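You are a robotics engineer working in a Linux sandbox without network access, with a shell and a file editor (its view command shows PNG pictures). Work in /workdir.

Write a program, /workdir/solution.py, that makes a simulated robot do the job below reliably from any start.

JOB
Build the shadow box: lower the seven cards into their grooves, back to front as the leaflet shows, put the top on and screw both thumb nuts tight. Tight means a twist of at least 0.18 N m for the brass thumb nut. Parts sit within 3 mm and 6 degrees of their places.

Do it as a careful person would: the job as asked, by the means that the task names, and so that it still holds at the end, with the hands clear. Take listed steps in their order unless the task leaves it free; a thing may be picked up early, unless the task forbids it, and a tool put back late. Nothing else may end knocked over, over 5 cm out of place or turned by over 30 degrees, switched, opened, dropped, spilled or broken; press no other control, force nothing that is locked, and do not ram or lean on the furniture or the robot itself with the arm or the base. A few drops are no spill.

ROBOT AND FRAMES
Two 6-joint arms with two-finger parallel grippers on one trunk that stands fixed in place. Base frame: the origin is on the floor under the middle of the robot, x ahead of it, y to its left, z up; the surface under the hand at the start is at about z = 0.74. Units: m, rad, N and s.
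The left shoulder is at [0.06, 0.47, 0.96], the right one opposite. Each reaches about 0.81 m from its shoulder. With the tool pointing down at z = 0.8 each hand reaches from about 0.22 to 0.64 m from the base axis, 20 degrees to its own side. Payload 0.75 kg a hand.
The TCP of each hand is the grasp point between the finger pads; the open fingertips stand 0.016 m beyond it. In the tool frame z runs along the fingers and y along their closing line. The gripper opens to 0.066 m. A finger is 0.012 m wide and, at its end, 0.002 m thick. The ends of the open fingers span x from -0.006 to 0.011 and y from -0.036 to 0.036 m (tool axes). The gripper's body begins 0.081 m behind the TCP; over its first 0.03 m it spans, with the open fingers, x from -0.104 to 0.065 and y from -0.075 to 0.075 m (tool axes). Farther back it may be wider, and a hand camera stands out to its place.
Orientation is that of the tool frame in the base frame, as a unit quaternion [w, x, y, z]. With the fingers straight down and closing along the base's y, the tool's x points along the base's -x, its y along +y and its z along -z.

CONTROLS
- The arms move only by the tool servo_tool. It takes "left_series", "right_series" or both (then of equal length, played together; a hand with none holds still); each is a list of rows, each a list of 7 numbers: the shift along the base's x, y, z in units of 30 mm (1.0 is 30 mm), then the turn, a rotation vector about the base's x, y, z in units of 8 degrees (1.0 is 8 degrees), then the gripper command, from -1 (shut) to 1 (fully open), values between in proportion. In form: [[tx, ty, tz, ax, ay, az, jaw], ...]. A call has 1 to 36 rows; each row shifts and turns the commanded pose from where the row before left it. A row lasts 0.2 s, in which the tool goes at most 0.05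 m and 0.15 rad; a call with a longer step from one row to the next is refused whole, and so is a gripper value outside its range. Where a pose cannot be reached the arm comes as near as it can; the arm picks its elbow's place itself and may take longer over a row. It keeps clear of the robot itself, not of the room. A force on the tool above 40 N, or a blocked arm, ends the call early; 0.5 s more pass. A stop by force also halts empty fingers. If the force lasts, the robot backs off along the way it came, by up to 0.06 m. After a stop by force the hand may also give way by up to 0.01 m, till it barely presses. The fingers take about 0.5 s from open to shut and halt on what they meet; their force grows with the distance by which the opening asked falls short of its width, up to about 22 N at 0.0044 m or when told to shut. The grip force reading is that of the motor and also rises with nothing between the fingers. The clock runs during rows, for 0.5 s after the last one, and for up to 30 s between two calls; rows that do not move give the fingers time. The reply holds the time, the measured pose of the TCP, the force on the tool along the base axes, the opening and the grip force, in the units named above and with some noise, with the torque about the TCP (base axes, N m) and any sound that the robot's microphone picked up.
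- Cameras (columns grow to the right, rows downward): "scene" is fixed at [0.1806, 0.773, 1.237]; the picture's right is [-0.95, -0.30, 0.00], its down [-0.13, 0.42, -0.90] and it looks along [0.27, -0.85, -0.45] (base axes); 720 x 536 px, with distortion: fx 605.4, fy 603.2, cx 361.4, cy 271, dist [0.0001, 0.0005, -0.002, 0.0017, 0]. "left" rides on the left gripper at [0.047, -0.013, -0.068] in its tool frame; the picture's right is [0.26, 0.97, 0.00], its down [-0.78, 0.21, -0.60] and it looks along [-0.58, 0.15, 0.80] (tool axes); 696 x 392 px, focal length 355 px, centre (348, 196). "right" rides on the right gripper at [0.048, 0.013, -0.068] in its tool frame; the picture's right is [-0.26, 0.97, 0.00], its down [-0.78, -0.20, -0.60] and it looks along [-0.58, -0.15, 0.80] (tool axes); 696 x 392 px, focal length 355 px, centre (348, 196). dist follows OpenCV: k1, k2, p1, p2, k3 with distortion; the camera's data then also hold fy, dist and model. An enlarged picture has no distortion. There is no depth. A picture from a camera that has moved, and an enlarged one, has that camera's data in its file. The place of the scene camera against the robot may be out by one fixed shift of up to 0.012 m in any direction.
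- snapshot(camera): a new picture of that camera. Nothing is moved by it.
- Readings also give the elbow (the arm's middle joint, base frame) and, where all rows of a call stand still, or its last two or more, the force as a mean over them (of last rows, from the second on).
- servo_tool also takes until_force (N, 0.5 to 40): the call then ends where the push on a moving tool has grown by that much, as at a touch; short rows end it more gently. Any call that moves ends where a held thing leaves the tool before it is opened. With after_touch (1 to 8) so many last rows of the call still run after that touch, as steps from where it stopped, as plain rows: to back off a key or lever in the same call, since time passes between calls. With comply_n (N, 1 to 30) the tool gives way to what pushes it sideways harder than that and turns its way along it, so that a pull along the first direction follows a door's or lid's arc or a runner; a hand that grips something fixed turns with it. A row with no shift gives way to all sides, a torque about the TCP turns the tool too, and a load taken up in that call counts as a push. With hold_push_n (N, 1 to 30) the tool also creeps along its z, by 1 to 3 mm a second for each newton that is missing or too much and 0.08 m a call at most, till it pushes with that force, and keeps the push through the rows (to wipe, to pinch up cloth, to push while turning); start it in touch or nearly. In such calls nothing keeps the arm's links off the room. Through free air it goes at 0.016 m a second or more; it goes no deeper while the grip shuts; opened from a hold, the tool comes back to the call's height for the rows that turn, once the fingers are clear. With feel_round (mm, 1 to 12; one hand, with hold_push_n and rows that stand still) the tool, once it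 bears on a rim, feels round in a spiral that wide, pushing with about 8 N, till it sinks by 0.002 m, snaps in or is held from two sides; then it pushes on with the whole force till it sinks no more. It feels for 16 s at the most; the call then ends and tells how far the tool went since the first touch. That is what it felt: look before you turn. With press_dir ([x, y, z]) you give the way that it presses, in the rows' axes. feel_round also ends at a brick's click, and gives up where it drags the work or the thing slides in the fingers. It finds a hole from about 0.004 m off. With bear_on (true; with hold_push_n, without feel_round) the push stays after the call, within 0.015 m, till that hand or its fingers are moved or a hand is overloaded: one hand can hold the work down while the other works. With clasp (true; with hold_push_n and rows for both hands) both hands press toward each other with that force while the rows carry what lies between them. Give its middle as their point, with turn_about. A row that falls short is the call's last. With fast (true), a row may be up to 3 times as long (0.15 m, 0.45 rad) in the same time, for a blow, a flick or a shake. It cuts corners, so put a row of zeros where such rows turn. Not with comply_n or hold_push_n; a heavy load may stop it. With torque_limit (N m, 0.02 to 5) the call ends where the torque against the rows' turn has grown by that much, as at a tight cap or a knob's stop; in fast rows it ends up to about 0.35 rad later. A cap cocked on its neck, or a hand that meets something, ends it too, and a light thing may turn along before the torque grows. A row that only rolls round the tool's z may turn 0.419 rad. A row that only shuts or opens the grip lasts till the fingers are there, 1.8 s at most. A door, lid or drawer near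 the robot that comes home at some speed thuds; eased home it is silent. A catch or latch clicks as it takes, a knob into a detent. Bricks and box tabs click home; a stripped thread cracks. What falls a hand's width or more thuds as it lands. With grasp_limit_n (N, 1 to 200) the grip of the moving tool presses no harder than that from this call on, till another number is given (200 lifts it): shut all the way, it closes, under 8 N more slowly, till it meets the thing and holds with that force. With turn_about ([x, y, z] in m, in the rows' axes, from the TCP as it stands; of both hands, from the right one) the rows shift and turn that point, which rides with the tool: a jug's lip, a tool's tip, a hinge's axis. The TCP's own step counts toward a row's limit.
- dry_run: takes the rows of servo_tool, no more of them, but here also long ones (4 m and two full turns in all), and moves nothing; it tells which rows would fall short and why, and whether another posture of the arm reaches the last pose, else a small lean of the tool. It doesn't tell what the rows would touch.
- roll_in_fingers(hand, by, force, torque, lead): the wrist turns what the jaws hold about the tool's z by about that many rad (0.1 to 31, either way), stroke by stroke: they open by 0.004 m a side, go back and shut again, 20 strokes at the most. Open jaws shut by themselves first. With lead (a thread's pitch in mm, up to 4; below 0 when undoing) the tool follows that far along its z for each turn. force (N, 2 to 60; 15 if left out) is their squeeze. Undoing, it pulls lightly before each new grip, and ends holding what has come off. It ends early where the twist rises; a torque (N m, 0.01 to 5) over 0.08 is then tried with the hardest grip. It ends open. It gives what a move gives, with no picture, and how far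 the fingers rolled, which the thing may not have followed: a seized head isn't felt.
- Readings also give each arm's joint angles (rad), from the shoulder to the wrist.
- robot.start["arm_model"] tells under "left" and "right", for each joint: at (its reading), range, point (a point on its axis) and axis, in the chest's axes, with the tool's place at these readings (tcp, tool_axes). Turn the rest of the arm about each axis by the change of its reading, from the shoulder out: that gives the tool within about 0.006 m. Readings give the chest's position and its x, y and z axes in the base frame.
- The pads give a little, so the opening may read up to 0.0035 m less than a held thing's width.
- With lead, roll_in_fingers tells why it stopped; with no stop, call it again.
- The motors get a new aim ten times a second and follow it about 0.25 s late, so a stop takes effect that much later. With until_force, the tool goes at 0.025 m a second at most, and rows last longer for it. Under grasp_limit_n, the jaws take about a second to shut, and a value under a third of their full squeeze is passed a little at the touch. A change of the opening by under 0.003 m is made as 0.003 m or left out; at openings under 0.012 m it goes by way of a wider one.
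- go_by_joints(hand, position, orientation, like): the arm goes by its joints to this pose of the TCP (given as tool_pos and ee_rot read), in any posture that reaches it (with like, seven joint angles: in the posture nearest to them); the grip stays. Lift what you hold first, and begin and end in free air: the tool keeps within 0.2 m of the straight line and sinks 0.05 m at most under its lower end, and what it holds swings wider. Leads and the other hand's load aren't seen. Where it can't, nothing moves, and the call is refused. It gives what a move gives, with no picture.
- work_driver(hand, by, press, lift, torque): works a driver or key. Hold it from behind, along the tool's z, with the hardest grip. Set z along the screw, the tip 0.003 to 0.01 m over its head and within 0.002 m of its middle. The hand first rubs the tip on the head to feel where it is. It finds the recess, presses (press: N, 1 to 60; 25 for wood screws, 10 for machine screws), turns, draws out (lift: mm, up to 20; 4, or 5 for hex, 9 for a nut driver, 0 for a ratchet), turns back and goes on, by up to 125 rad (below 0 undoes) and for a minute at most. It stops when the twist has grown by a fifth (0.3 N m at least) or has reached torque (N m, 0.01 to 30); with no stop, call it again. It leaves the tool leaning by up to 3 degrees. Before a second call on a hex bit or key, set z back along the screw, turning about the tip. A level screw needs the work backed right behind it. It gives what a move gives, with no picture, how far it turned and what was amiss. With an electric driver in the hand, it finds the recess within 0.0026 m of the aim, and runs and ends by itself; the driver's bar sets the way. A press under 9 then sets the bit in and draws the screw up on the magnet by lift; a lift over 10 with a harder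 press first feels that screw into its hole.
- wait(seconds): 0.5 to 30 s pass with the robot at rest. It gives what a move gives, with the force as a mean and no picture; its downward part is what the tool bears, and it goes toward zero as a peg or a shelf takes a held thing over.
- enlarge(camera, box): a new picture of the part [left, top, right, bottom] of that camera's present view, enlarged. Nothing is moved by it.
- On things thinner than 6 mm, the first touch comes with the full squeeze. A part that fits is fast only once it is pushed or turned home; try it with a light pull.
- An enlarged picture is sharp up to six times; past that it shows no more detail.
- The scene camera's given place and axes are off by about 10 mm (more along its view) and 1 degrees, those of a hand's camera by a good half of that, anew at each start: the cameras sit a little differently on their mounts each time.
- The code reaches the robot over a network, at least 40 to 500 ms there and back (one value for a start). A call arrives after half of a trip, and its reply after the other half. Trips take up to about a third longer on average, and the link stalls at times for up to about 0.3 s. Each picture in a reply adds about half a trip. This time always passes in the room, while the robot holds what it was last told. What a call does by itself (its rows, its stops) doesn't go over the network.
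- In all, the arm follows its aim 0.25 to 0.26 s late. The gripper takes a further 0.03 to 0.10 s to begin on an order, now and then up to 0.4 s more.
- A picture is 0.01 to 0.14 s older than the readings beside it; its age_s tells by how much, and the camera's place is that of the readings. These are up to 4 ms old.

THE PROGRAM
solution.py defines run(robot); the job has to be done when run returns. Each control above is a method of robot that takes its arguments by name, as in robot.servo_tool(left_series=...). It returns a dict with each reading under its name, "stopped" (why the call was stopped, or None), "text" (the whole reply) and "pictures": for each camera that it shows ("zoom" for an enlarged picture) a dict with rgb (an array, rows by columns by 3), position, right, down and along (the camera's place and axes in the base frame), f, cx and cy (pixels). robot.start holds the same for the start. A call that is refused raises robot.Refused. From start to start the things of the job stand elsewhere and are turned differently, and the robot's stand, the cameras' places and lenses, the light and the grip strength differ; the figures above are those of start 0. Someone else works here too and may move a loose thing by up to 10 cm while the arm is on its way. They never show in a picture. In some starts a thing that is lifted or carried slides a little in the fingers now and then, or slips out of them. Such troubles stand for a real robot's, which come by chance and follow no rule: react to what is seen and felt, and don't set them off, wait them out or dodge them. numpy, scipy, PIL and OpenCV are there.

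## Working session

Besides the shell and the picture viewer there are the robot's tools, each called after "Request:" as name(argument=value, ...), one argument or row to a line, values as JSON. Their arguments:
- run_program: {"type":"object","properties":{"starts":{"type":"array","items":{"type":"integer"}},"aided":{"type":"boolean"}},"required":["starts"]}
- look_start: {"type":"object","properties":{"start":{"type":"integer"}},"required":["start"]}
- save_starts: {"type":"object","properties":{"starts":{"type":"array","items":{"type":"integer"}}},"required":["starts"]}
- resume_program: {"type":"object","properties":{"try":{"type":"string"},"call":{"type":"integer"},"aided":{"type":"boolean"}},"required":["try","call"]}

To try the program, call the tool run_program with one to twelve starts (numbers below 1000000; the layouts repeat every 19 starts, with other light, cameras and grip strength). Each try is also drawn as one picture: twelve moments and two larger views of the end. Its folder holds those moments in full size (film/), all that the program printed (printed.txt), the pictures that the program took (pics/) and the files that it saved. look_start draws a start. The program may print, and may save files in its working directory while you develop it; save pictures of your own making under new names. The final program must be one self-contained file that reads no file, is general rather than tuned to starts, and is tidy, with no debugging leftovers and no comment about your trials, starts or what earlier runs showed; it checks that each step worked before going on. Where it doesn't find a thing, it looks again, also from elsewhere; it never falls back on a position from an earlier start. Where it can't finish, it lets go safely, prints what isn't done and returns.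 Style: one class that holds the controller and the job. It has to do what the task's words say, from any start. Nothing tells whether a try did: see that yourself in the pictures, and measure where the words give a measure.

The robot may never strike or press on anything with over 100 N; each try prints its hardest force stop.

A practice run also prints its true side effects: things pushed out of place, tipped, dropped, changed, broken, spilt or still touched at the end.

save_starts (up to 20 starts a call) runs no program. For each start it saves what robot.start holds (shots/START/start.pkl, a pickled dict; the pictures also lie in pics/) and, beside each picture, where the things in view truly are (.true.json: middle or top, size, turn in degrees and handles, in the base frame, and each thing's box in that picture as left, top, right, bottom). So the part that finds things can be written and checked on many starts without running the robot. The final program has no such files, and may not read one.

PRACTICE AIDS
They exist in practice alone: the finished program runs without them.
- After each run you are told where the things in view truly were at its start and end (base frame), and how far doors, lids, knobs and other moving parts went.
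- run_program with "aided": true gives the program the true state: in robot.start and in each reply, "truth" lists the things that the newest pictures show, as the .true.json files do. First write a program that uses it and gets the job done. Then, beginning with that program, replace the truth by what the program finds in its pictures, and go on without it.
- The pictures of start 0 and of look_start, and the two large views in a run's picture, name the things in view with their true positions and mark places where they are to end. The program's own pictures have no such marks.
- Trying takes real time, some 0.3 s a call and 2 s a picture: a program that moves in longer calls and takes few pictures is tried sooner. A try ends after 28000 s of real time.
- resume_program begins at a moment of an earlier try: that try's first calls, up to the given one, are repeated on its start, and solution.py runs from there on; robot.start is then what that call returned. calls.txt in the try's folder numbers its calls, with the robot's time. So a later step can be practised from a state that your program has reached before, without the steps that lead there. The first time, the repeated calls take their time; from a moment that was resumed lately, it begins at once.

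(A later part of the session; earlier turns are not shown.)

```bash
cd /workdir && cat src/a_geometry.py src/b_models.py src/c_fit.py
```

```text
"""Build the shadow box: seven cards into their grooves, the top on, both thumb nuts tight.

Every part is found by its colour and then measured by fitting an outline model to the edges in a
hand camera's picture. The arms' joint offsets are calibrated on the frame. While one hand sets a
part in, the other one watches it and the frame together.
"""
import cv2
import numpy as np
from numpy.linalg import inv, norm
from scipy.optimize import least_squares
from scipy.spatial.transform import Rotation

MM = 0.001
DEG = np.pi / 180
SIDE = {"left": 1, "right": -1}
OTHER = {"left": "right", "right": "left"}
DOWN = np.diag([-1.0, 1.0, -1.0])
JOINTS = [0, 1, 3, 4, 5, 6]
OPEN, ROUND_OPENING = 0.066, 0.042
REACH = 0.592
CELL = 3
ALL_ROUND = np.arange(0, 360, 15) * DEG
FINGERTIP, PALM = np.array([[3.8, 0, 16], [0, 0, -100]]) * MM

# The cards from back to front, as the leaflet shows them.
CARDS = ["yellow", "pink", "purple", "blue", "teal", "green", "black"]
GROOVES = dict(zip(CARDS, np.linspace(27, -27, 7) * MM))
CARD_HEIGHT, STUD_Y = 84 * MM, 67 * MM

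# A card's lower corners, and the frame's studs, which are also the top's holes.
CORNERS, STUDS = (np.array([[0, y, 0], [0, -y, 0]]) for y in (59 * MM, STUD_Y))

# Where the fingertips take the top and a nut.
KNOB, NUT_GRIP = np.array([[0, 0, 10.5], [0, 0, 5.5]]) * MM

# Where a part is tried, one place after the other, round the place at which it is seen to belong.
SEARCH = np.array([(0, 0), (0, 0), (0, -1), (0, 1), (1, 0), (-1, 0), (1, -1), (-1, 1), (1, 1), (-1, -1)]) * 1.3 * MM

# Where a missing part is looked for, to either side of the frame's first place, and at which azimuth.
LOOKOUTS = [(0, 0.32, 0), (0, 0.16, 0), (-0.15, 0.3, 0), (-0.15, 0.1, 0), (0.04, 0.06, 70), (0.12, 0.3, 0), (0, 0.45, 0)]

# Heights over the frame's foot.
GROOVE_FOOT, WALL_TOP, NUT_SEAT, THREAD_TOP, STUD_TOP = np.array([10, 95, 100.6, 105.7, 116]) * MM

# Twists as the wrist reads them, with its own friction: the least that proves 0.18 N m, and the one aimed at.
TIGHT, FIRM = 0.235, 0.3

# Ranges of hue, saturation and brightness, with the tray's floor as white.
PAINTS = {"yellow": ((37, 60), (0.58, 1), (0.25, 2)), "pink": ((315, 352), (0.22, 0.7), (0.35, 2)),
          "purple": ((252, 290), (0.3, 1), (0.15, 2)), "blue": ((208, 242), (0.42, 1), (0.15, 2)),
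          "teal": ((165, 200), (0.4, 1), (0.15, 2)), "green": ((90, 145), (0.33, 1), (0.12, 2)),
          "black": ((0, 360), (0, 0.35), (0, 0.3)), "oak": ((20, 34.5), (0.37, 0.72), (0.15, 1.1)),
          "brass": ((32, 54), (0.62, 1), (0.2, 2)), "tray": ((0, 360), (0, 0.14), (0.5, 2))}


class Trouble(Exception):
    """A step could not be done."""


# Poses are 4 x 4 matrices.

def rotmat(vector):
    return cv2.Rodrigues(np.array(vector, float))[0]


def rotvec(matrix):
    return Rotation.from_matrix(matrix).as_rotvec()


def pose(place=(0, 0, 0), axes=np.eye(3)):
    result = np.eye(4)
    result[:3, :3], result[:3, 3] = axes, place
    return result


def shift(x=0, y=0, z=0):
    return pose((x, y, z))


def level(place, yaw):
    return pose(place, rotmat([0, 0, yaw]))


def yaw_of(T):
    return np.arctan2(T[1, 0] - T[0, 1], T[0, 0] + T[1, 1])


def twist(step):
    return pose(step[:3], rotmat(step[3:]))


def pivot(point, turn):
    return pose(point) @ pose(axes=rotmat(turn)) @ pose(-point)


def untwist(T):
    return np.r_[T[:3, 3], rotvec(T[:3, :3])]


def apply(T, points):
    return np.asarray(points) @ T[:3, :3].T + T[:3, 3]


def unit(vectors):
    return vectors / np.maximum(norm(vectors, axis=-1, keepdims=True), 1e-12)


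def wrap(angle, period=2 * np.pi):
    return (angle + period / 2) % period - period / 2


def tool_pose(place, yaw, lean=(0, 0)):
    """The tool pointing down, turned by yaw and then leant about the x and y axes."""
    return pose(place, rotmat([*lean, 0]) @ rotmat([0, 0, yaw]) @ DOWN)


def tool_angles(T):
    """Yaw and lean of a tool pose."""
    axis = np.cross([0, 0, -1], T[:3, 2])
    lean = unit(axis) * np.arctan2(norm(axis), -T[2, 2])
    return np.r_[yaw_of(rotmat(-lean) @ T[:3, :3] @ DOWN), lean[:2]]


def between(start, end, pace):
    """Poses along the straight way from start to end, one for each row."""
    a, b = (np.r_[T[:3, 3], tool_angles(T)] for T in (start, end))
    turn = abs(b[3] - a[3]) + norm(b[4:] - a[4:])
    count = int(max(norm(b[:3] - a[:3]) / pace, turn / min(0.12, 5 * pace))) + 1
    return [tool_pose(v[:3], v[3], v[4:]) for v in np.linspace(a, b, count + 1)[1:]]


def forward(arm, angles):
    """The tool's pose and its Jacobian."""
    T, axes, points = np.eye(4), [], []
    for axis, point, angle in zip(arm["axes"], arm["points"], angles - arm["zero"]):
        axes.append(T[:3, :3] @ axis)
        points.append(apply(T, point))
        turn = rotmat(axis * angle)
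        T = T @ pose(point - turn @ point, turn)
    T = T @ arm["tool"]
    return T, np.hstack([np.cross(axes, T[:3, 3] - points), axes]).T


def inverse(arm, goal, angles):
    """The joint angles next to the given ones that put the tool at goal."""
    for _ in range(40):
        T, J = forward(arm, angles)
        error = np.r_[goal[:3, 3] - T[:3, 3], rotvec(goal[:3, :3] @ T[:3, :3].T)]
        if np.abs(error).max() < 1e-5:
            break
        step = np.linalg.solve(J.T @ J + 1e-5 * np.eye(6), J.T @ error)
        angles = angles + step / max(1, np.abs(step).max() / 0.3)
    return angles
# A model is a set of convex solids with their edges. Sizes are given in mm.

def loft(low, high, fine=False):
    """The solid between two polygons. The edges of a fine one are fitted only from close by."""
    low, high = np.array(low, float) * MM, np.array(high, float) * MM
    n = len(low)
    k = np.arange(n)
    after = np.roll(k, -1)
    caps = [np.cross(p[1] - p[0], p[2] - p[1]) for p in (low, high)]
    normals = unit(np.vstack([np.cross(low[after] - low, high - low)] + caps))
    anchors = np.vstack([low, low[0], high[0]])
    corners = np.vstack([low, high])
    normals *= np.sign(((anchors - corners.mean(0)) * normals).sum(1))[:, None]
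    return dict(corners=corners, planes=np.c_[normals, (normals * anchors).sum(1)],
                a=np.vstack([low, low, high]), b=np.vstack([high, low[after], high[after]]),
                n1=normals[np.r_[k, k, k]], n2=normals[np.r_[np.roll(k, 1), [n] * n, [n + 1] * n]],
                fine=np.full(3 * n, fine))


def rectangle(x, y, z):
    return [(x[0], y[0], z), (x[1], y[0], z), (x[1], y[1], z), (x[0], y[1], z)]


def block(x, y, z, fine=False):
    return loft(rectangle(x, y, z[0]), rectangle(x, y, z[1]), fine)


def cone(x, y, z, radii, fine=False, sides=16):
    a = np.arange(sides) * 2 * np.pi / sides
    return loft(*[np.c_[x + r * np.cos(a), y + r * np.sin(a), np.full(sides, h)] for r, h in zip(radii, z)], fine)


def with_edges(solid, count):
    """The solid with only so many of its edges."""
    return {**solid, **{key: solid[key][:count] for key in ("a", "b", "n1", "n2", "fine")}}


def model(solids, creases=True):
    result = {key: np.concatenate([s[key] for s in solids]) for key in ("a", "b", "n1", "n2", "fine", "planes")}
    result["crease"] = ((result["n1"] * result["n2"]).sum(1) < 0.8) & creases
    result["hulls"] = [s["corners"] for s in solids]
    result["first"] = np.cumsum([0] + [len(s["planes"]) for s in solids[:-1]])
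    return result


def frame_solids():
    """Origin on the tray under the middle of the base, x toward the back."""
    inside, rail = (-60, 60), (-39.1, -34.3)
    solids = [block((-47.3, 47), (-82, 82), (3.6, 10)), block((34.6, 38.7), inside, (10, 94.8)),
              block(rail, inside, (89.7, 94.8)), block(rail, inside, (10, 17.1), True)]
    for s in (1, -1):
        wall = [(60, 10), (74, 10), (74, 95), (62, 95), (60, 88.6)]
        solids += [loft(*[[(x, s * y, z) for y, z in wall] for x in (-39.1, 38.3)]),
                   block(rail, (s * 54.6, s * 60), (17.1, 89.7), True),
                   cone(0, s * 67, (95, 114.9), (2.3, 2.3), sides=12),
                   cone(0, s * 67, (114.9, 116.6), (2.3, 1), True, 12)]
        rib = [(-3, 10), (3, 10), (3, 88.6), (1, 95), (-1, 95), (-3, 88.6)]
        for middle in np.arange(8) * 9 - 31.5:
            solids.append(loft(*[[(middle + x, s * y, z) for x, z in rib] for y in (54.5, 62)], True))
    return solids


def top_solids(x=0, y=0, z=0):
    return ([block((x - 43.2, x + 43.2), (y - 80, y + 80), (z, z + 5.7)), cone(x, y, (z + 9, z + 22.2), (10.7, 10.7), True)]
            + [cone(x, y + hole, (z + 4.7, z + 5.7), (3.25, 3.25), True, 12) for hole in (-67, 67)])


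def card_solid(x=0, z=0):
    """Origin in the middle of the lower edge, x through the card."""
    outline = [(-56.8, 0), (56.8, 0), (59, 7), (59, 84), (-59, 84), (-59, 7)]
    return loft(*[[(x + face, y, z + height) for y, height in outline] for face in (-1.2, 1.2)])


def finger_model(opening, whole=False):
    """Both fingers in the tool's frame: the outlines of their ends, or all the room that they take."""
    x, y, z = ((-25, 23), (6, 33), -50) if whole else ((-13.9, 16.15), (3.55, 17.15), -20)
    half, solids = opening / MM / 2, []
    for s in (1, -1):
        finger = loft(rectangle((-1.2, 8.8), s * (half + np.array([0.1, 1.75])), 16), rectangle(x, s * (half + np.array(y)), z))
        solids.append(with_edges(finger, 8))
    return model(solids, creases=False)


def gap(shape, other, T):
    """About the least distance between two models; T is the other one's pose in the first one's frame."""
    distances = []
    for solids, edges, place in ((shape, other, T), (other, shape, inv(T))):
        points = apply(place, np.linspace(edges["a"], edges["b"], 20).reshape(-1, 3))
        beyond = points @ solids["planes"][:, :3].T - solids["planes"][:, 3]
        distances.append(np.maximum.reduceat(beyond, solids["first"], axis=1).min())
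    return min(distances)


FRAME, TOP, CARD = model(frame_solids()), model(top_solids()), model([card_solid()], creases=False)
BULK = model([block((-48, 48), (-83, 83), (0, 120))])
HOLDER = model([block((-10, 10), (-38, 38), (0, 14))])
GRIPPER = model([block((-104, 65), (-75, 75), (-130, -81)), block((-25, 65), (-45, 45), (-81, -55))])
NUT = model([cone(0, 0, (3.8, 13), (12.85, 12.85), sides=24), cone(0, 0, (12, 13), (2.8, 2.8), True, 12)])
# Fitting models to pictures. T is the pose of the model in the camera's frame.

def project(pic, points):
    return pic["f"] * points[..., :2] / np.maximum(points[..., 2:], 1e-3) + [pic["cx"], pic["cy"]]


def hidden(shape, eye, points, margin):
    """Which of the points the shape, grown by margin, hides from the eye."""
    normals, distance = shape["planes"][:, :3], shape["planes"][:, 3] + margin
    slope = (eye - points) @ normals.T
    t = (distance - points @ normals.T) / np.where(np.abs(slope) < 1e-12, 1e-12, slope)
    enter = np.maximum.reduceat(np.where(slope < 0, t, 0), shape["first"], axis=1)
    leave = np.minimum.reduceat(np.where(slope >= 0, t, 1), shape["first"], axis=1)
    return (np.maximum(enter, 0) < np.minimum(leave, 1)).any(1)


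def edge_points(pic, shape, T, spacing, fine=True, blockers=()):
    """Points on the edges in view, with their pixels and the edges' outward normals in the picture."""
    eye = inv(T)[:3, 3]
    a, b = shape["a"], shape["b"]
    front1, front2 = (((eye - a) * shape[n]).sum(1) > 0 for n in ("n1", "n2"))
    edges = np.flatnonzero(((front1 != front2) | (front1 & shape["crease"])) & (fine | ~shape["fine"]))
    along = project(pic, apply(T, b[edges])) - project(pic, apply(T, a[edges]))
    length = norm(along, axis=1)
    count = np.clip(np.round(length / spacing), length > 2, 150).astype(int)
    owner = np.repeat(np.arange(len(edges)), count)
    t = (np.arange(len(owner)) - (np.cumsum(count) - count)[owner] + 0.5) / count[owner]
    points = a[edges][owner] + t[:, None] * (b - a)[edges][owner]
    seen = apply(T, points)
    pixels = project(pic, seen)
    size = np.array(pic["clear"].shape[::-1])
    keep = (seen[:, 2] > 0.02) & ((pixels > 4) & (pixels < size - 4)).all(1)
    keep[keep] = pic["clear"][tuple(pixels[keep, ::-1].astype(int).T)]
    keep[keep] = ~hidden(shape, eye, points[keep], -0.25 * MM)
    for other, place in blockers:
        back = inv(place)
        keep[keep] = ~hidden(other, back[:3, 3], apply(back, seen[keep]), 0.5 * MM)
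    normals = (unit(along)[:, ::-1] * [-1, 1])[owner]
    outward = project(pic, apply(T, points + MM * (shape["n1"] + shape["n2"])[edges][owner])) - pixels
    normals[(normals * outward).sum(1) < 0] *= -1
    return points[keep], pixels[keep], normals[keep]


def sample(image, pixels):
    return cv2.remap(image, np.float32(pixels), None, cv2.INTER_LINEAR, borderMode=cv2.BORDER_REPLICATE)


def nearby_edges(pic, pixels, normals, reach):
    """Offsets and strengths of the three strongest edges along each normal; with paint, only where it ends."""
    steps = np.arange(-reach - 2, reach + 2.01, 0.5)
    profile = 0
    for aside in (-2, 0, 2):
        at = (pixels + aside * normals[:, ::-1] * [1, -1])[:, None] + steps[:, None] * normals[:, None]
        profile += sample(pic["tone"], at) / 3
    slope = np.sqrt(((profile[:, 2:] - profile[:, :-2]) ** 2).mean(2))
    middle = slope[:, 1:-1]
    contrast = middle / (profile[:, 2:-2].mean(2) + 25)
    peaks = np.where((middle > slope[:, :-2]) & (middle >= slope[:, 2:]) & (contrast > 0.012), contrast, 0)
    if "paint" in pic:
        inner, outer = (sample(pic["paint"], pixels[:, None] + (steps[2:-2, None] + d) * normals[:, None]) for d in (-2.5, 2.5))
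        peaks *= inner - outer > 0.3
    k = np.argsort(-peaks, axis=1)[:, :3]
    strength = np.take_along_axis(peaks, k, 1)
    strength[strength < 0.25 * strength[:, :1]] = 0
    a, b, c = (np.take_along_axis(slope, k + i, 1) for i in range(3))
    offsets = steps[k + 2] + 0.25 * (a - c) / np.minimum(a - 2 * b + c, -1e-9)
    return np.where(strength > 0, offsets, 1e3), strength


def refine(pic, shape, T, spread, blockers=(), reaches=(8, 5, 3, 2)):
    """Pull the model onto the nearest edges; spread is how far it may shift and turn in its own axes.

    Returns the pose, the share of its edges that were found, and the fit's information matrix.
    """
    start, prior = inv(T), np.diag(np.array(spread, float) ** -2)
    for reach in reaches:
        points, pixels, normals = edge_points(pic, shape, T, 6, reach < 4, blockers)
        if len(points) < 10:
            return T, 0, prior
        offsets, strength = nearby_edges(pic, pixels, normals, reach)
        targets = (pixels * normals).sum(1)[:, None] + offsets
        for width in np.linspace(reach, max(reach / 2, 1.3), 4):
            seen = apply(T, points)
            misses = targets - (project(pic, seen) * normals).sum(1)[:, None]
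            weights = np.minimum(strength / 0.05, 1) * np.maximum(1 - (misses / width) ** 2, 0) ** 2
            best = np.arange(len(points)), weights.argmax(1)
            miss, weight = misses[best], weights[best]
            depth = seen[:, 2:]
            pull = pic["f"] / depth * np.c_[normals, -(normals * seen[:, :2] / depth).sum(1)] @ T[:3, :3]
            J = np.c_[pull, np.cross(points, pull)] / width
            information = J.T @ (J * weight[:, None]) + prior
            T = T @ twist(np.linalg.solve(information, J.T @ (weight * miss) / width - prior @ untwist(start @ T)))
    return T, weight.mean(), information


def edge_maps(pic):
    """For twelve directions, a coarse map of how well the picture's edges agree with it."""
    if "maps" not in pic:
        tone = pic["paint"] if "paint" in pic else np.log(pic["tone"] + 25)
        gx, gy = (np.atleast_3d(cv2.Sobel(tone, cv2.CV_32F, *d, scale=1 / 8)) for d in ((1, 0), (0, 1)))
        xx, yy, xy = (cv2.blur(v.mean(2), (3, 3)) for v in (gx * gx, gy * gy, gx * gy))
        size = np.hypot(xx - yy, 2 * xy) + 1e-9
        strong = np.minimum(np.sqrt(size) / 0.03, 1)
        pic["maps"] = []
        for angle in np.arange(12, dtype=np.float32) * np.float32(np.pi / 6):
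            agree = strong * np.maximum(((xx - yy) * np.cos(angle) + 2 * xy * np.sin(angle)) / size, 0) ** 4
            agree = cv2.GaussianBlur(cv2.dilate(agree, np.ones((CELL + 1, CELL + 1))), (0, 0), CELL / 2)[::CELL, ::CELL]
            pic["maps"].append(agree - 0.6 * cv2.GaussianBlur(agree, (0, 0), 6))
    return pic["maps"]


def fit(pic, shape, guesses, radius, spread, blockers=(), slide=False, reaches=(8, 5, 3, 2), likeliest=4):
    """Move each guess over the picture by up to radius pixels and refine the likeliest ones.

    A guess is moved by turning it about the camera or, with slide, by shifting it.
    """
    n = int(radius / CELL) + 1
    maps = [np.pad(m, n + 1) for m in edge_maps(pic)]
    found = []
    for T in guesses:
        points, pixels, normals = edge_points(pic, shape, T, 3 * CELL, False, blockers)
        if len(points) < 10:
            continue
        directions = np.round(np.arctan2(normals[:, 1], normals[:, 0]) / np.pi * 12).astype(int) % 12
        cells = np.round(pixels / CELL).astype(int) + 1
        votes = sum(maps[d][v:v + 2 * n + 1, u:u + 2 * n + 1] for (u, v), d in zip(cells, directions))
        move = (np.array(np.unravel_index(votes.argmax(), votes.shape))[::-1] - n) * CELL
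        ray = np.r_[pixels.mean(0) - [pic["cx"], pic["cy"]], pic["f"]]
        if slide:
            moved = shift(*move / pic["f"] / np.mean(1 / apply(T, points)[:, 2]))
        else:
            moved = pose(axes=rotmat(np.cross(unit(ray), unit(ray + [*move, 0]))))
        found.append((votes.max() / len(points), moved @ T))
    found.sort(key=lambda item: -item[0])
    fits = [refine(pic, shape, T, spread, blockers, reaches) for _, T in found[:likeliest]]
    return max(fits, key=lambda item: item[1], default=(None, 0, None))


def fit_held(pic, shape, T, slips, *arguments, **options):
    """Fit a held thing at T and, unless that matches well, also after each of the slips that it may have made."""
    found = fit(pic, shape, [T], *arguments, **options)
    if found[1] < 0.85:
        found = max(found, fit(pic, shape, [T @ slip for slip in slips], *arguments, likeliest=13, **options), key=lambda item: item[1])
    return found[:2]


def soften(image):
    return cv2.GaussianBlur(np.float32(image), (0, 0), 0.8)


def variant(pic, **changes):
    return {**{key: value for key, value in pic.items() if key != "maps"}, **changes}


def painted(pic, colour):
    """The picture with a map of where it has that colour."""
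    low, high = np.float32(PAINTS[colour]).T.copy()
    hsv = cv2.cvtColor(pic["tone"] / pic["white"], cv2.COLOR_RGB2HSV)
    return variant(pic, paint=soften((cv2.inRange(hsv, low, high) > 0) & pic["clear"]))


def silhouette(pic, shape, T, grow=0):
    mask = np.zeros(pic["rgb"].shape[:2], np.uint8)
    for hull in shape["hulls"]:
        corners = apply(T, hull)
        if corners[:, 2].min() > 0.002:
            cv2.fillConvexPoly(mask, cv2.convexHull(np.int32(project(pic, corners) * 8)), 1, shift=3)
    return cv2.dilate(mask, np.ones((2 * grow + 1, 2 * grow + 1))) > 0


def painted_share(pic, shape, T):
    """How much of the shape has the picture's paint, where a share of two thirds counts as all."""
    inside = pic["paint"][silhouette(pic, shape, T) & pic["clear"]]
    return min(1.5 * inside.mean(), 1) if inside.size else 0
```

```bash
cd /workdir && cat src/e_robot.py src/f_find.py
```

```text
class ShadowBox:
    """The controller of both arms and the job."""

    def __init__(self, robot):
        self.robot = robot
        self.state = robot.start
        self.arms, self.mounts = {}, {}
        chest = pose(self.state["chest position"], Rotation.from_matrix(np.transpose(self.state["chest axes"])).as_matrix())
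        for hand in SIDE:
            given = self.state["arm_model"][hand]
            axes = Rotation.from_matrix(np.transpose(given["tool_axes"])).as_matrix()
            self.arms[hand] = dict(zero=np.array(given["at"])[JOINTS], tool=chest @ pose(given["tcp"], axes),
                                   axes=unit(np.array(given["axis"])[JOINTS]) @ chest[:3, :3].T,
                                   points=apply(chest, np.array(given["point"])[JOINTS]))
            self.mounts[hand] = inv(self.reading(hand)) @ self.stated_camera(self.state["pictures"][hand])
        self.lenses, self.eyes, self.whites = self.state["pictures"], dict(self.mounts), {}
        self.offsets = {hand: np.zeros(6) for hand in SIDE}
        self.slack = {hand: np.zeros(6) for hand in SIDE}
        self.jaws = {hand: OPEN for hand in SIDE}
        self.spindles = {hand: self.reading(hand)[:3, 2] for hand in SIDE}
        self.floor = 0.745
        self.frame, self.home, self.rim = None, None, None
        self.solids, self.shape = frame_solids(), FRAME
        self.places, self.taken = {}, {}
        self.again = False

    # The arms

    def call(self, name, **arguments):
        try:
            reply = getattr(self.robot, name)(**arguments)
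        except self.robot.Refused as refusal:
            raise Trouble(f"the robot refuses: {refusal}") from refusal
        if "left_tool_pos" in reply:
            self.state = reply
        return reply

    def reading(self, hand):
        w, x, y, z = self.state[hand + "_ee_rot"]
        return pose(self.state[hand + "_tool_pos"], Rotation.from_quat([x, y, z, w]).as_matrix())

    def angles(self, hand):
        """The joint readings, sharpened by the tool's reading."""
        return inverse(self.arms[hand], self.reading(hand), np.array(self.state[hand + "_joint angles"])[JOINTS])

    def tool(self, hand):
        """Where the tool truly is."""
        return forward(self.arms[hand], self.angles(hand) + self.offsets[hand])[0]

    def stretch(self, hand, T):
        """The distance from the shoulder to the wrist with the tool at T."""
        arm = self.arms[hand]
        return norm(apply(T @ inv(arm["tool"]), arm["points"][4]) - arm["points"][1])

    def is_awkward(self, hand, T):
        """Whether the tool can't get to T, or leans so far there that the gripper's body hangs lower than the fingers."""
        yaw, *lean = tool_angles(T) / DEG
        return self.stretch(hand, T) > REACH + 0.008 or norm(lean) > 47 or not -150 < SIDE[hand] * yaw < 125

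    def play(self, hand, steps, **options):
        """Send steps of shift and turn. Returns why the arm was stopped, if it was."""
        rows = [[*(step[:3] / 0.03).tolist(), *(step[3:] / (8 * DEG)).tolist(), 2 * self.jaws[hand] / OPEN - 1] for step in steps]
        for step in steps:
            self.spindles[hand] = rotmat(step[3:]) @ self.spindles[hand]
        for first in range(0, len(rows), 36):
            stopped = self.call("servo_tool", **{hand + "_series": rows[first:first + 36]}, **options)["stopped"]
            if stopped:
                return stopped
        return None

    def move(self, hand, *goals, pace=0.03, jaw=None, pressing=False):
        """Go straight through the goals; each joint's friction is overcome by leading it.

        What a pressing move falls short by is taken back at the start of the next one.
        """
        arm, offsets = self.arms[hand], self.offsets[hand]
        if jaw is not None:
            self.jaws[hand] = jaw
        path = [self.tool(hand)]
        for goal in goals:
            path += between(path[-1], goal, pace)
        angles, lead = self.angles(hand), 0.0
        aims = [angles + self.slack[hand]]
        for T in path[1:] + path[-1:]:
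            before, angles = angles, inverse(arm, T, angles + offsets) - offsets
            stiction = np.array([2.5, 7 + 31 * self.stretch(hand, T), 6, 2, 4, 2.5]) / 1000
            lead = np.clip(lead + np.clip(20 * (angles - before), -stiction, stiction), -stiction, stiction)
            aims.append(angles + lead)
        aims = [forward(arm, aim)[0] for aim in aims + [angles]]
        stopped = self.play(hand, [np.r_[b[:3, 3] - a[:3, 3], rotvec(b[:3, :3] @ a[:3, :3].T)] for a, b in zip(aims, aims[1:])])
        self.slack[hand] = (angles - self.angles(hand)) * (pressing and not stopped)
        if hand in self.taken and self.is_empty(hand):
            raise Trouble("it has slipped out of the fingers")
        if stopped:
            raise Trouble("the hand has met something")

    def miss(self, hand, goal):
        """How far the tool is from the goal: the distance, and the angle."""
        error = untwist(inv(goal) @ self.tool(hand))
        return norm(error[:3]), norm(error[3:])

    def settle(self, hand, goal, within=1.2 * MM, tries=4):
        for _ in range(tries):
            distance, angle = self.miss(hand, goal)
            if distance < within and angle < 8 * within:
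                break
            way = unit((goal - self.tool(hand))[:3, 3])
            self.move(hand, goal, pace=0.015)
            if (goal - self.tool(hand))[:3, 3] @ way > max(0.7 * distance, 0.009):
                raise Trouble("something is in the hand's way")

    def reachable(self, hand, T):
        """T, drawn in toward the shoulder as far as needed."""
        inward = unit((self.arms[hand]["points"][1] - T[:3, 3]) * [1, 1, 0])
        while self.stretch(hand, T) > REACH and T[0, 3] > 0.1:
            T = pose(2 * MM * inward) @ T
        return T

    def rise(self, hand, by, pace=0.02):
        self.move(hand, self.reachable(hand, shift(z=by) @ self.tool(hand)), pace=pace)

    def travel(self, hand, goal, clear=0.17):
        """Go to the goal by way of a height at which the hand clears everything on the tray."""
        way = [shift(z=self.floor + clear - T[2, 3]) @ T for T in (self.tool(hand), goal) if T[2, 3] < self.floor + clear]
        self.move(hand, *[self.reachable(hand, T) for T in way + [goal]])

    def carry(self, hand, goal):
        """Lift what the hand has taken to the goal's height, and go there."""
        self.rise(hand, 0.025, pace=0.012)
        self.rise(hand, goal[2, 3] - self.tool(hand)[2, 3], pace=0.03)
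        self.move(hand, goal)

    def line_up(self, hand, goal, points, within):
        """Go to the goal till those points of the tool's frame are within that much of their places, in x and y."""
        for _ in range(7):
            self.move(hand, goal, pace=0.012)
            off = np.abs(apply(self.tool(hand) - goal, points))[:, :2]
            self.note("off", off.ravel() / MM)
            if (off < within).all():
                break
        if off.max() > 8 * MM:
            raise Trouble("the arm cannot line it up")

    def park(self, hand, y):
        self.travel(hand, tool_pose([0.3, y, 1.0], 0))

    def grip(self, hand, opening, **options):
        self.jaws[hand] = opening
        self.play(hand, np.zeros((1, 6)), **options)
        return self.state[hand + "_opening"]

    def is_empty(self, hand):
        return self.state[hand + "_opening"] < 0.4 * MM

    def grasp(self, hand, grip, opening, width):
        """Come down to the grip's pose with that opening, and shut the jaws on a thing of that width."""
        self.move(hand, shift(z=0.02) @ grip, jaw=opening)
        self.settle(hand, shift(z=0.02) @ grip, 2.5 * MM)
        self.move(hand, grip, pace=0.012)
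        self.settle(hand, grip, 1.5 * MM)
        if abs(self.grip(hand, 0) + 1.5 * MM - width) > 4 * MM or self.is_empty(hand):
            raise Trouble("the fingers missed it")
        self.taken[hand] = self.tool(hand)
        self.note("grip", self.state[hand + "_opening"], self.state[hand + "_finger_force"])

    def release(self, hand, opening):
        self.grip(hand, opening)
        self.taken.pop(hand, None)
        self.rise(hand, 0.05)
        self.jaws[hand] = OPEN

    # The cameras

    @staticmethod
    def stated_camera(picture):
        axes = np.transpose([picture[key] for key in ("right", "down", "along")])
        return pose(picture["position"], Rotation.from_matrix(axes).as_matrix())

    def viewpoint(self, hand, target, azimuth, dip, distance):
        """The tool pose from which the hand's camera looks at the target."""
        eye = self.mounts[hand]
        along = np.array([np.cos(azimuth) * np.cos(dip), np.sin(azimuth) * np.cos(dip), -np.sin(dip)])
        across = np.array([-np.sin(azimuth), np.cos(azimuth), 0])
        own_along = eye[:3, 2]
        own_across = unit(np.array([0, 1, 0]) - own_along * own_along[1])
        axes = np.transpose([along, across, np.cross(along, across)]) @ [own_along, own_across, np.cross(own_along, own_across)]
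        return pose(target - distance * along - axes @ eye[:3, 3], axes)

    def look(self, hand, target=None, zoom=1):
        """A picture by the hand's camera, enlarged round the target if one is given."""
        if target is None:
            given = self.call("snapshot", camera=hand)["pictures"][hand]
            turned = np.eye(4)
        else:
            whole = self.lenses[hand]
            size = np.array(whole["rgb"].shape[1::-1])
            half = size / zoom / 2
            middle = project(whole, apply(inv(self.tool(hand) @ self.eyes[hand]), target))
            middle = np.clip(middle, half, size - half)
            box = [int(v) for v in np.round(np.r_[middle - half, middle + half])]
            given = self.call("enlarge", camera=hand, box=box)["pictures"]["zoom"]
            turned = pose(axes=(inv(self.reading(hand) @ self.mounts[hand]) @ self.stated_camera(given))[:3, :3])
        pic = {key: given[key] for key in ("rgb", "f", "cx", "cy")}
        pic.update(hand=hand, angles=self.angles(hand), opening=self.state[hand + "_opening"], turned=turned)
        return self.develop(pic)

    def develop(self, pic):
        hand = pic["hand"]
        fingers = finger_model(pic["opening"], whole=True)
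        pic["clear"] = ~silhouette(pic, fingers, inv(self.eyes[hand] @ pic["turned"]), 3)
        pic["tone"] = soften(pic["rgb"])
        if hand not in self.whites:
            colours = pic["tone"][pic["clear"]]
            bright = colours.max(1)
            grey = (bright > 0.6 * np.percentile(bright, 90)) & (np.ptp(colours, axis=1) < 0.2 * bright)
            self.whites[hand] = np.median(colours[grey] if grey.sum() > 100 else colours, axis=0)
        pic["white"] = self.whites[hand]
        return pic

    def camera(self, pic):
        hand = pic["hand"]
        return forward(self.arms[hand], pic["angles"] + self.offsets[hand])[0] @ self.eyes[hand] @ pic["turned"]

    def view(self, hand, target, azimuth, dip, distance, zoom=1):
        """Go and look at the target; the azimuth counts toward the side of the other hand, which makes room."""
        goal = self.viewpoint(hand, target, -SIDE[hand] * azimuth * DEG, dip * DEG, distance)
        if SIDE[hand] * apply(goal - self.tool(OTHER[hand]), PALM)[1] < 0.2:
            self.park(OTHER[hand], goal[1, 3] - SIDE[hand] * 0.28)
        self.travel(hand, goal)
        return self.look(hand, target if zoom > 1 else None, zoom)
    # Finding things

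    def find_eye(self, pic):
        """The camera's place on its hand, from the outlines of the open fingers."""
        hand = pic["hand"]
        bright = pic["rgb"].max(2, keepdims=True).repeat(3, 2)
        whole = variant(pic, clear=np.ones_like(pic["clear"]))
        fingers, spread = finger_model(pic["opening"]), [0.01] * 3 + [0.006] * 3
        guesses = [shift(x, y, z) @ inv(self.mounts[hand] @ pic["turned"]) for z in np.linspace(-0.016, 0.016, 9)
                   for x in np.linspace(-0.012, 0.012, 5) for y in np.linspace(-0.012, 0.012, 5)]
        T, _, _ = fit(variant(whole, tone=soften(np.clip(bright, 50, 125))), fingers, guesses, 21, spread,
                      slide=True, reaches=(10, 8, 5, 4))
        T, quality, _ = refine(variant(whole, tone=soften(bright)), fingers, T, spread, reaches=(3, 2))
        return quality, inv(pic["turned"] @ T)

    def on_plane(self, pic, pixel, height):
        """The point at that height over the tray's floor that the pixel shows."""
        camera = self.camera(pic)
        ray = camera[:3, :3] @ [pixel[0] - pic["cx"], pixel[1] - pic["cy"], pic["f"]]
        return camera[:3, 3] + ray * (self.floor + height - camera[2, 3]) / min(ray[2], -1e-6)

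    def patches(self, pic, height, least):
        """Where the picture's paint lies on the table in patches of at least that area, largest first."""
        joined = cv2.morphologyEx(np.uint8(pic["paint"] > 0.5), cv2.MORPH_CLOSE, np.ones((5, 5)))
        _, _, stats, middles = cv2.connectedComponentsWithStats(joined)
        found = []
        for area, pixel in zip(stats[1:, cv2.CC_STAT_AREA], middles[1:]):
            if area > 20:
                point = self.on_plane(pic, pixel, height)
                area *= (norm(point - self.camera(pic)[:3, 3]) / pic["f"]) ** 2
                if area > least and 0.15 < point[0] < 0.78 and abs(point[1]) < 0.65:
                    found.append((area, point - [0, 0, height]))
        return [point for _, point in sorted(found, key=lambda item: -item[0])[:4]]

    def fit_standing(self, pic, shape, guesses, within, spread, blockers=()):
        """Fit a thing that stands at the guesses' height, up to within from them. Returns its pose and the quality."""
        camera = self.camera(pic)
        back = inv(camera)
        middle = (shape["a"].max(0) + shape["a"].min(0)) / 2
        for radius in (within, 0.006):
            radius *= pic["f"] / norm(apply(back @ guesses[0], middle))
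            T, quality, _ = fit(pic, shape, [back @ guess for guess in guesses], min(radius, 150), spread, blockers)
            if T is None:
                return None, 0
            found = camera @ T
            height = guesses[0][2, 3] + middle[2] - self.floor
            guesses = [level(self.on_plane(pic, project(pic, apply(T, middle)), height) - middle, yaw_of(found))]
        return found, quality * self.share_in_view(pic, shape, T)

    @staticmethod
    def share_in_view(pic, shape, T):
        wide = variant(pic, cx=pic["cx"] + 500, cy=pic["cy"] + 500, clear=np.pad(np.ones_like(pic["clear"]), 500, "edge"))
        return len(edge_points(pic, shape, T, 6, False)[0]) / max(len(edge_points(wide, shape, T, 6, False)[0]), 1)

    def spot_frame(self, pic):
        """The frame's pose in the camera's frame and the quality, with nothing known of its place."""
        best = (None, 0)
        for point in self.patches(painted(pic, "oak"), 0.05, 0.005):
            guesses = []
            for yaw in np.arange(-30, 31, 10) * DEG:
                T = inv(self.camera(pic)) @ level(point, yaw)
                middle = apply(T, [0, 0, 0.05])
                guesses += [pose(middle * farther, rotmat(unit(middle) * roll * DEG)) @ T
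                            for roll in (-4, 0, 4) for farther in np.linspace(-0.12, 0.12, 7)]
            T, quality, _ = fit(pic, self.shape, guesses, 0.08 * pic["f"], [0.02] * 3 + [0.1] * 3)
            if quality > best[1] and self.share_in_view(pic, self.shape, T) > 0.6:
                best = (T, quality)
        return best

    def sight_frame(self, pic, blockers=()):
        """The frame's pose in the camera's frame and the quality, sought ever wider round where it was last seen."""
        expected = inv(self.camera(pic)) @ self.frame
        middle, steps = apply(expected, [0, 0, 0.05]), sorted(np.linspace(-0.1, 0.1, 7), key=abs)
        misjudged = [pose(middle * 0.6 * step, rotmat(unit(middle) * roll * DEG)) @ expected for step in steps for roll in (-3, 0, 3)]
        moved = [[expected @ level([x, y, 0], yaw * DEG) for y in steps for yaw in range(-30, 31, 5)] for x in steps]
        best = (None, 0)
        for guesses, radius in [([expected], 0.03), (misjudged, 0.08)] + [(row, 0.07) for row in moved]:
            T, quality, _ = fit(pic, self.shape, guesses, radius * pic["f"], [0.02] * 3 + [0.1] * 3, blockers)
            if quality > best[1] and self.share_in_view(pic, self.shape, T) > 0.3:
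                best = refine(pic, self.shape, T, [0.02] * 3 + [0.1] * 3, blockers)[:2]
            if best[1] > 0.6:
                break
        return best

    def spot(self, pic, part, on_box=False):
        """The pose and the quality of the best match for a loose part in the picture, on the table or on the box."""
        back, under = inv(self.camera(pic)), np.array([0, 0, NUT_SEAT * on_box])
        if not on_box:
            pic = variant(pic, clear=pic["clear"] & ~silhouette(pic, BULK, back @ self.frame))
        if part in CARDS:
            pic = painted(pic, part)
            spread = [0.01, 0.01, 0.002, 0.005, 0.02, 0.05]
            found = [self.fit_standing(pic, CARD, [level(point, yaw) for yaw in np.arange(-84, 85, 6) * DEG], 0.05, spread)
                     for point in self.patches(pic, 0.04, 0.0005)]
        elif part == "nut":
            brass, spread = painted(pic, "brass"), [0.01, 0.01, 0.001, 0.003, 0.003, 0.01]
            found = [self.fit_standing(pic, NUT, [level(point + under, 0)], 0.01, spread)
                     for point in self.patches(brass, under[2] + 0.01, 0.0002)]
            found = [(T, quality * painted_share(brass, NUT, back @ T)) for T, quality in found
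                     if quality and norm((apply(self.frame, STUDS) - T[:3, 3])[:, :2], axis=1).min() > 0.012]
        else:
            oak, found = painted(pic, "oak"), []
            for point in self.patches(oak, under[2] + 0.015, 0.002):
                guesses = [back @ level(point + under + [0, 0, 0.009], yaw) for yaw in np.arange(0, 180, 6) * DEG]
                T, quality, _ = fit(pic, TOP, guesses, 0.12 * pic["f"], [0.02] * 3 + [0.1] * 3, reaches=(12, 8, 5, 3, 2))
                if quality:
                    found.append((inv(back) @ T, quality * self.share_in_view(pic, TOP, T) * painted_share(oak, TOP, T)))
        found = [(T, quality) for T, quality in found if quality and not (on_box and norm((T - self.frame)[:2, 3]) > 0.09)]
        return max(found, key=lambda item: item[1], default=(None, 0))

    def nearer_hand(self, point):
        return "left" if point[1] > self.frame[1, 3] else "right"

    def find(self, part):
        """Look for a loose part: on the box if it may have fallen there, where it was last seen, and then all over the table."""
        views = [(apply(self.frame, [0, 0, NUT_SEAT]), 0)] if self.again and part not in CARDS else []
        views += [(self.places[part][:3, 3], 0)] if part in self.places else []
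        views += [(self.home[:3, 3] + [x, side * y, 0], azimuth) for x, y, azimuth in LOOKOUTS for side in (1, -1)]
        for target, azimuth in views:
            for _ in range(2):
                pic = self.view(self.nearer_hand(target), target + [0, 0, 0.03], azimuth, 60, 0.31)
                T, quality = self.spot(pic, part, on_box=target[2] > self.floor + 0.07)
                self.note("find", part, quality, None if T is None else untwist(T) * [1e3, 1e3, 1e3, 57, 57, 57])
                if quality < 0.25:
                    break
                if quality > (0.55 if part == "top" else 0.45) and norm((T[:3, 3] - target)[:2]) < 0.05:
                    self.places[part] = T
                    return T
                target = T[:3, 3]
        raise Trouble("it is nowhere to be seen")

    def calibrate(self, sightings, eyes):
        """Fit the joint offsets, the cameras' places and the frame's pose to the sightings. Returns each one's miss."""
        corners = np.array([[x, y, z] for x in (-0.039, 0.039) for y in (-0.074, 0.074) for z in (0, WALL_TOP)])
        first = self.camera(sightings[0][0]) @ sightings[0][1]
        start = np.r_[first[:2, 3], self.floor, yaw_of(first), np.zeros(24)]
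        spread = np.r_[1, 1, 0.005, 1, ([0.012, 0.007, 0.012, 0.035, 0.035, 0.045] + [0.0005] * 3 + [0.003] * 3) * 2]

        def adopt(values):
            self.frame, self.floor = level(values[:3], values[3]), values[2]
            for hand, own in zip(SIDE, values[4:].reshape(2, 12)):
                self.offsets[hand], self.eyes[hand] = own[:6], eyes[hand] @ twist(own[6:])

        def misses(values):
            adopt(values)
            apart = [(project(pic, apply(inv(self.camera(pic)) @ self.frame, corners)) - project(pic, apply(T, corners))) / pic["f"]
                     for pic, T in sightings]
            return np.r_[np.ravel(apart) / 0.002, (values - start) / spread]

        result = least_squares(misses, start, x_scale=0.01, loss="soft_l1")
        adopt(result.x)
        return norm(result.fun[:-len(start)].reshape(len(sightings), -1), axis=1) / 4

    def seek_frame(self):
        """Look from place to place till the frame shows. Returns the pictures that show it, each with its pose there."""
        for x, y in ((0.47, -0.02), (0.53, 0.08), (0.53, -0.12), (0.38, 0.08), (0.38, -0.12)):
            pics = [self.view(hand, np.array([x, y, 0.77]), 30, 50, 0.38) for hand in SIDE]
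            spotted = [(pic, *self.spot_frame(pic)) for pic in pics]
            self.note("frame", [round(quality, 2) for _, _, quality in spotted])
            sightings = [(pic, T) for pic, T, quality in spotted if quality > 0.5]
            for pic, T in sightings:
                self.frame = self.camera(pic) @ T
                return sightings
        raise Trouble("the frame is nowhere to be seen")

    def survey(self):
        """Look over the table, find the frame and calibrate the arms on it."""
        pics = []
        for hand, side in SIDE.items():
            for azimuth in (0, 25, -25):
                pic = self.view(hand, np.array([0.47, side * 0.26 - 0.02, 0.77]), azimuth, 55, 0.38)
                quality, eye = self.find_eye(pic)
                self.note("eye", hand, quality)
                if quality > 0.75:
                    break
            else:
                raise Trouble(f"the {hand} camera does not show its fingers")
            self.eyes[hand] = eye
            pics.append(self.develop(pic))
        sightings, eyes = self.seek_frame(), dict(self.eyes)
        self.calibrate(sightings, eyes)
        for hand in SIDE:
            for azimuth, dip in ((10, 40), (65, 30), (35, 35), (25, 55), (50, 45)):
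                pic = self.view(hand, apply(self.frame, [0, 0, 0.055]), azimuth, dip, 0.28, 1.3)
                T, quality = self.sight_frame(pic)
                self.note("frame", quality)
                if quality > 0.5:
                    sightings.append((pic, T))
                if sum(seen["hand"] == hand for seen, _ in sightings) == 3:
                    break
        misses = self.calibrate(sightings, eyes)
        self.note("misses", misses)
        if misses.max() > 0.7 and len(sightings) > 5:
            del sightings[misses.argmax()]
            misses = self.calibrate(sightings, eyes)
        self.note("calibrated", misses, self.frame[:3, 3] / MM, yaw_of(self.frame) / DEG)
        if len(misses) < 5 or misses.max() > 1.2:
            raise Trouble("the pictures of the frame do not agree")
        self.home = self.frame
        self.rim = self.find_rim(pics + [pic for pic, _ in sightings])
        pics = [self.view(hand, apply(self.frame, [0.01, side * 0.19, 0.05]), 8, 52, 0.33) for hand, side in SIDE.items()] + pics
        for part in CARDS + ["top", "nut"]:
            for pic in pics:
                T, quality = self.spot(pic, part)
                if quality > (0.55 if part == "top" else 0.45):
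                    self.places[part] = T
                    self.note(part, quality, T[:3, 3] / MM, rotvec(T[:3, :3]) / DEG)
                    break

    def find_rim(self, pics):
        """The x at which the tray's free floor ends in front of the frame."""
        xs = self.frame[0, 3] - np.arange(0.056, 0.25, 0.004)
        points = np.stack(np.broadcast_arrays(xs[:, None], self.frame[1, 3] + np.linspace(-0.09, 0.09, 19), self.floor), 2)
        free = np.zeros(points.shape[:2], bool)
        for pic in pics:
            pixels = project(pic, apply(inv(self.camera(pic)), points))
            free |= sample(np.pad(painted(pic, "tray")["paint"], 1), pixels + 1) > 0.5
        return xs[np.argmin(np.r_[free.mean(1)[:-1] > 0.85, False])]

    def note(self, *words):
        pass
```

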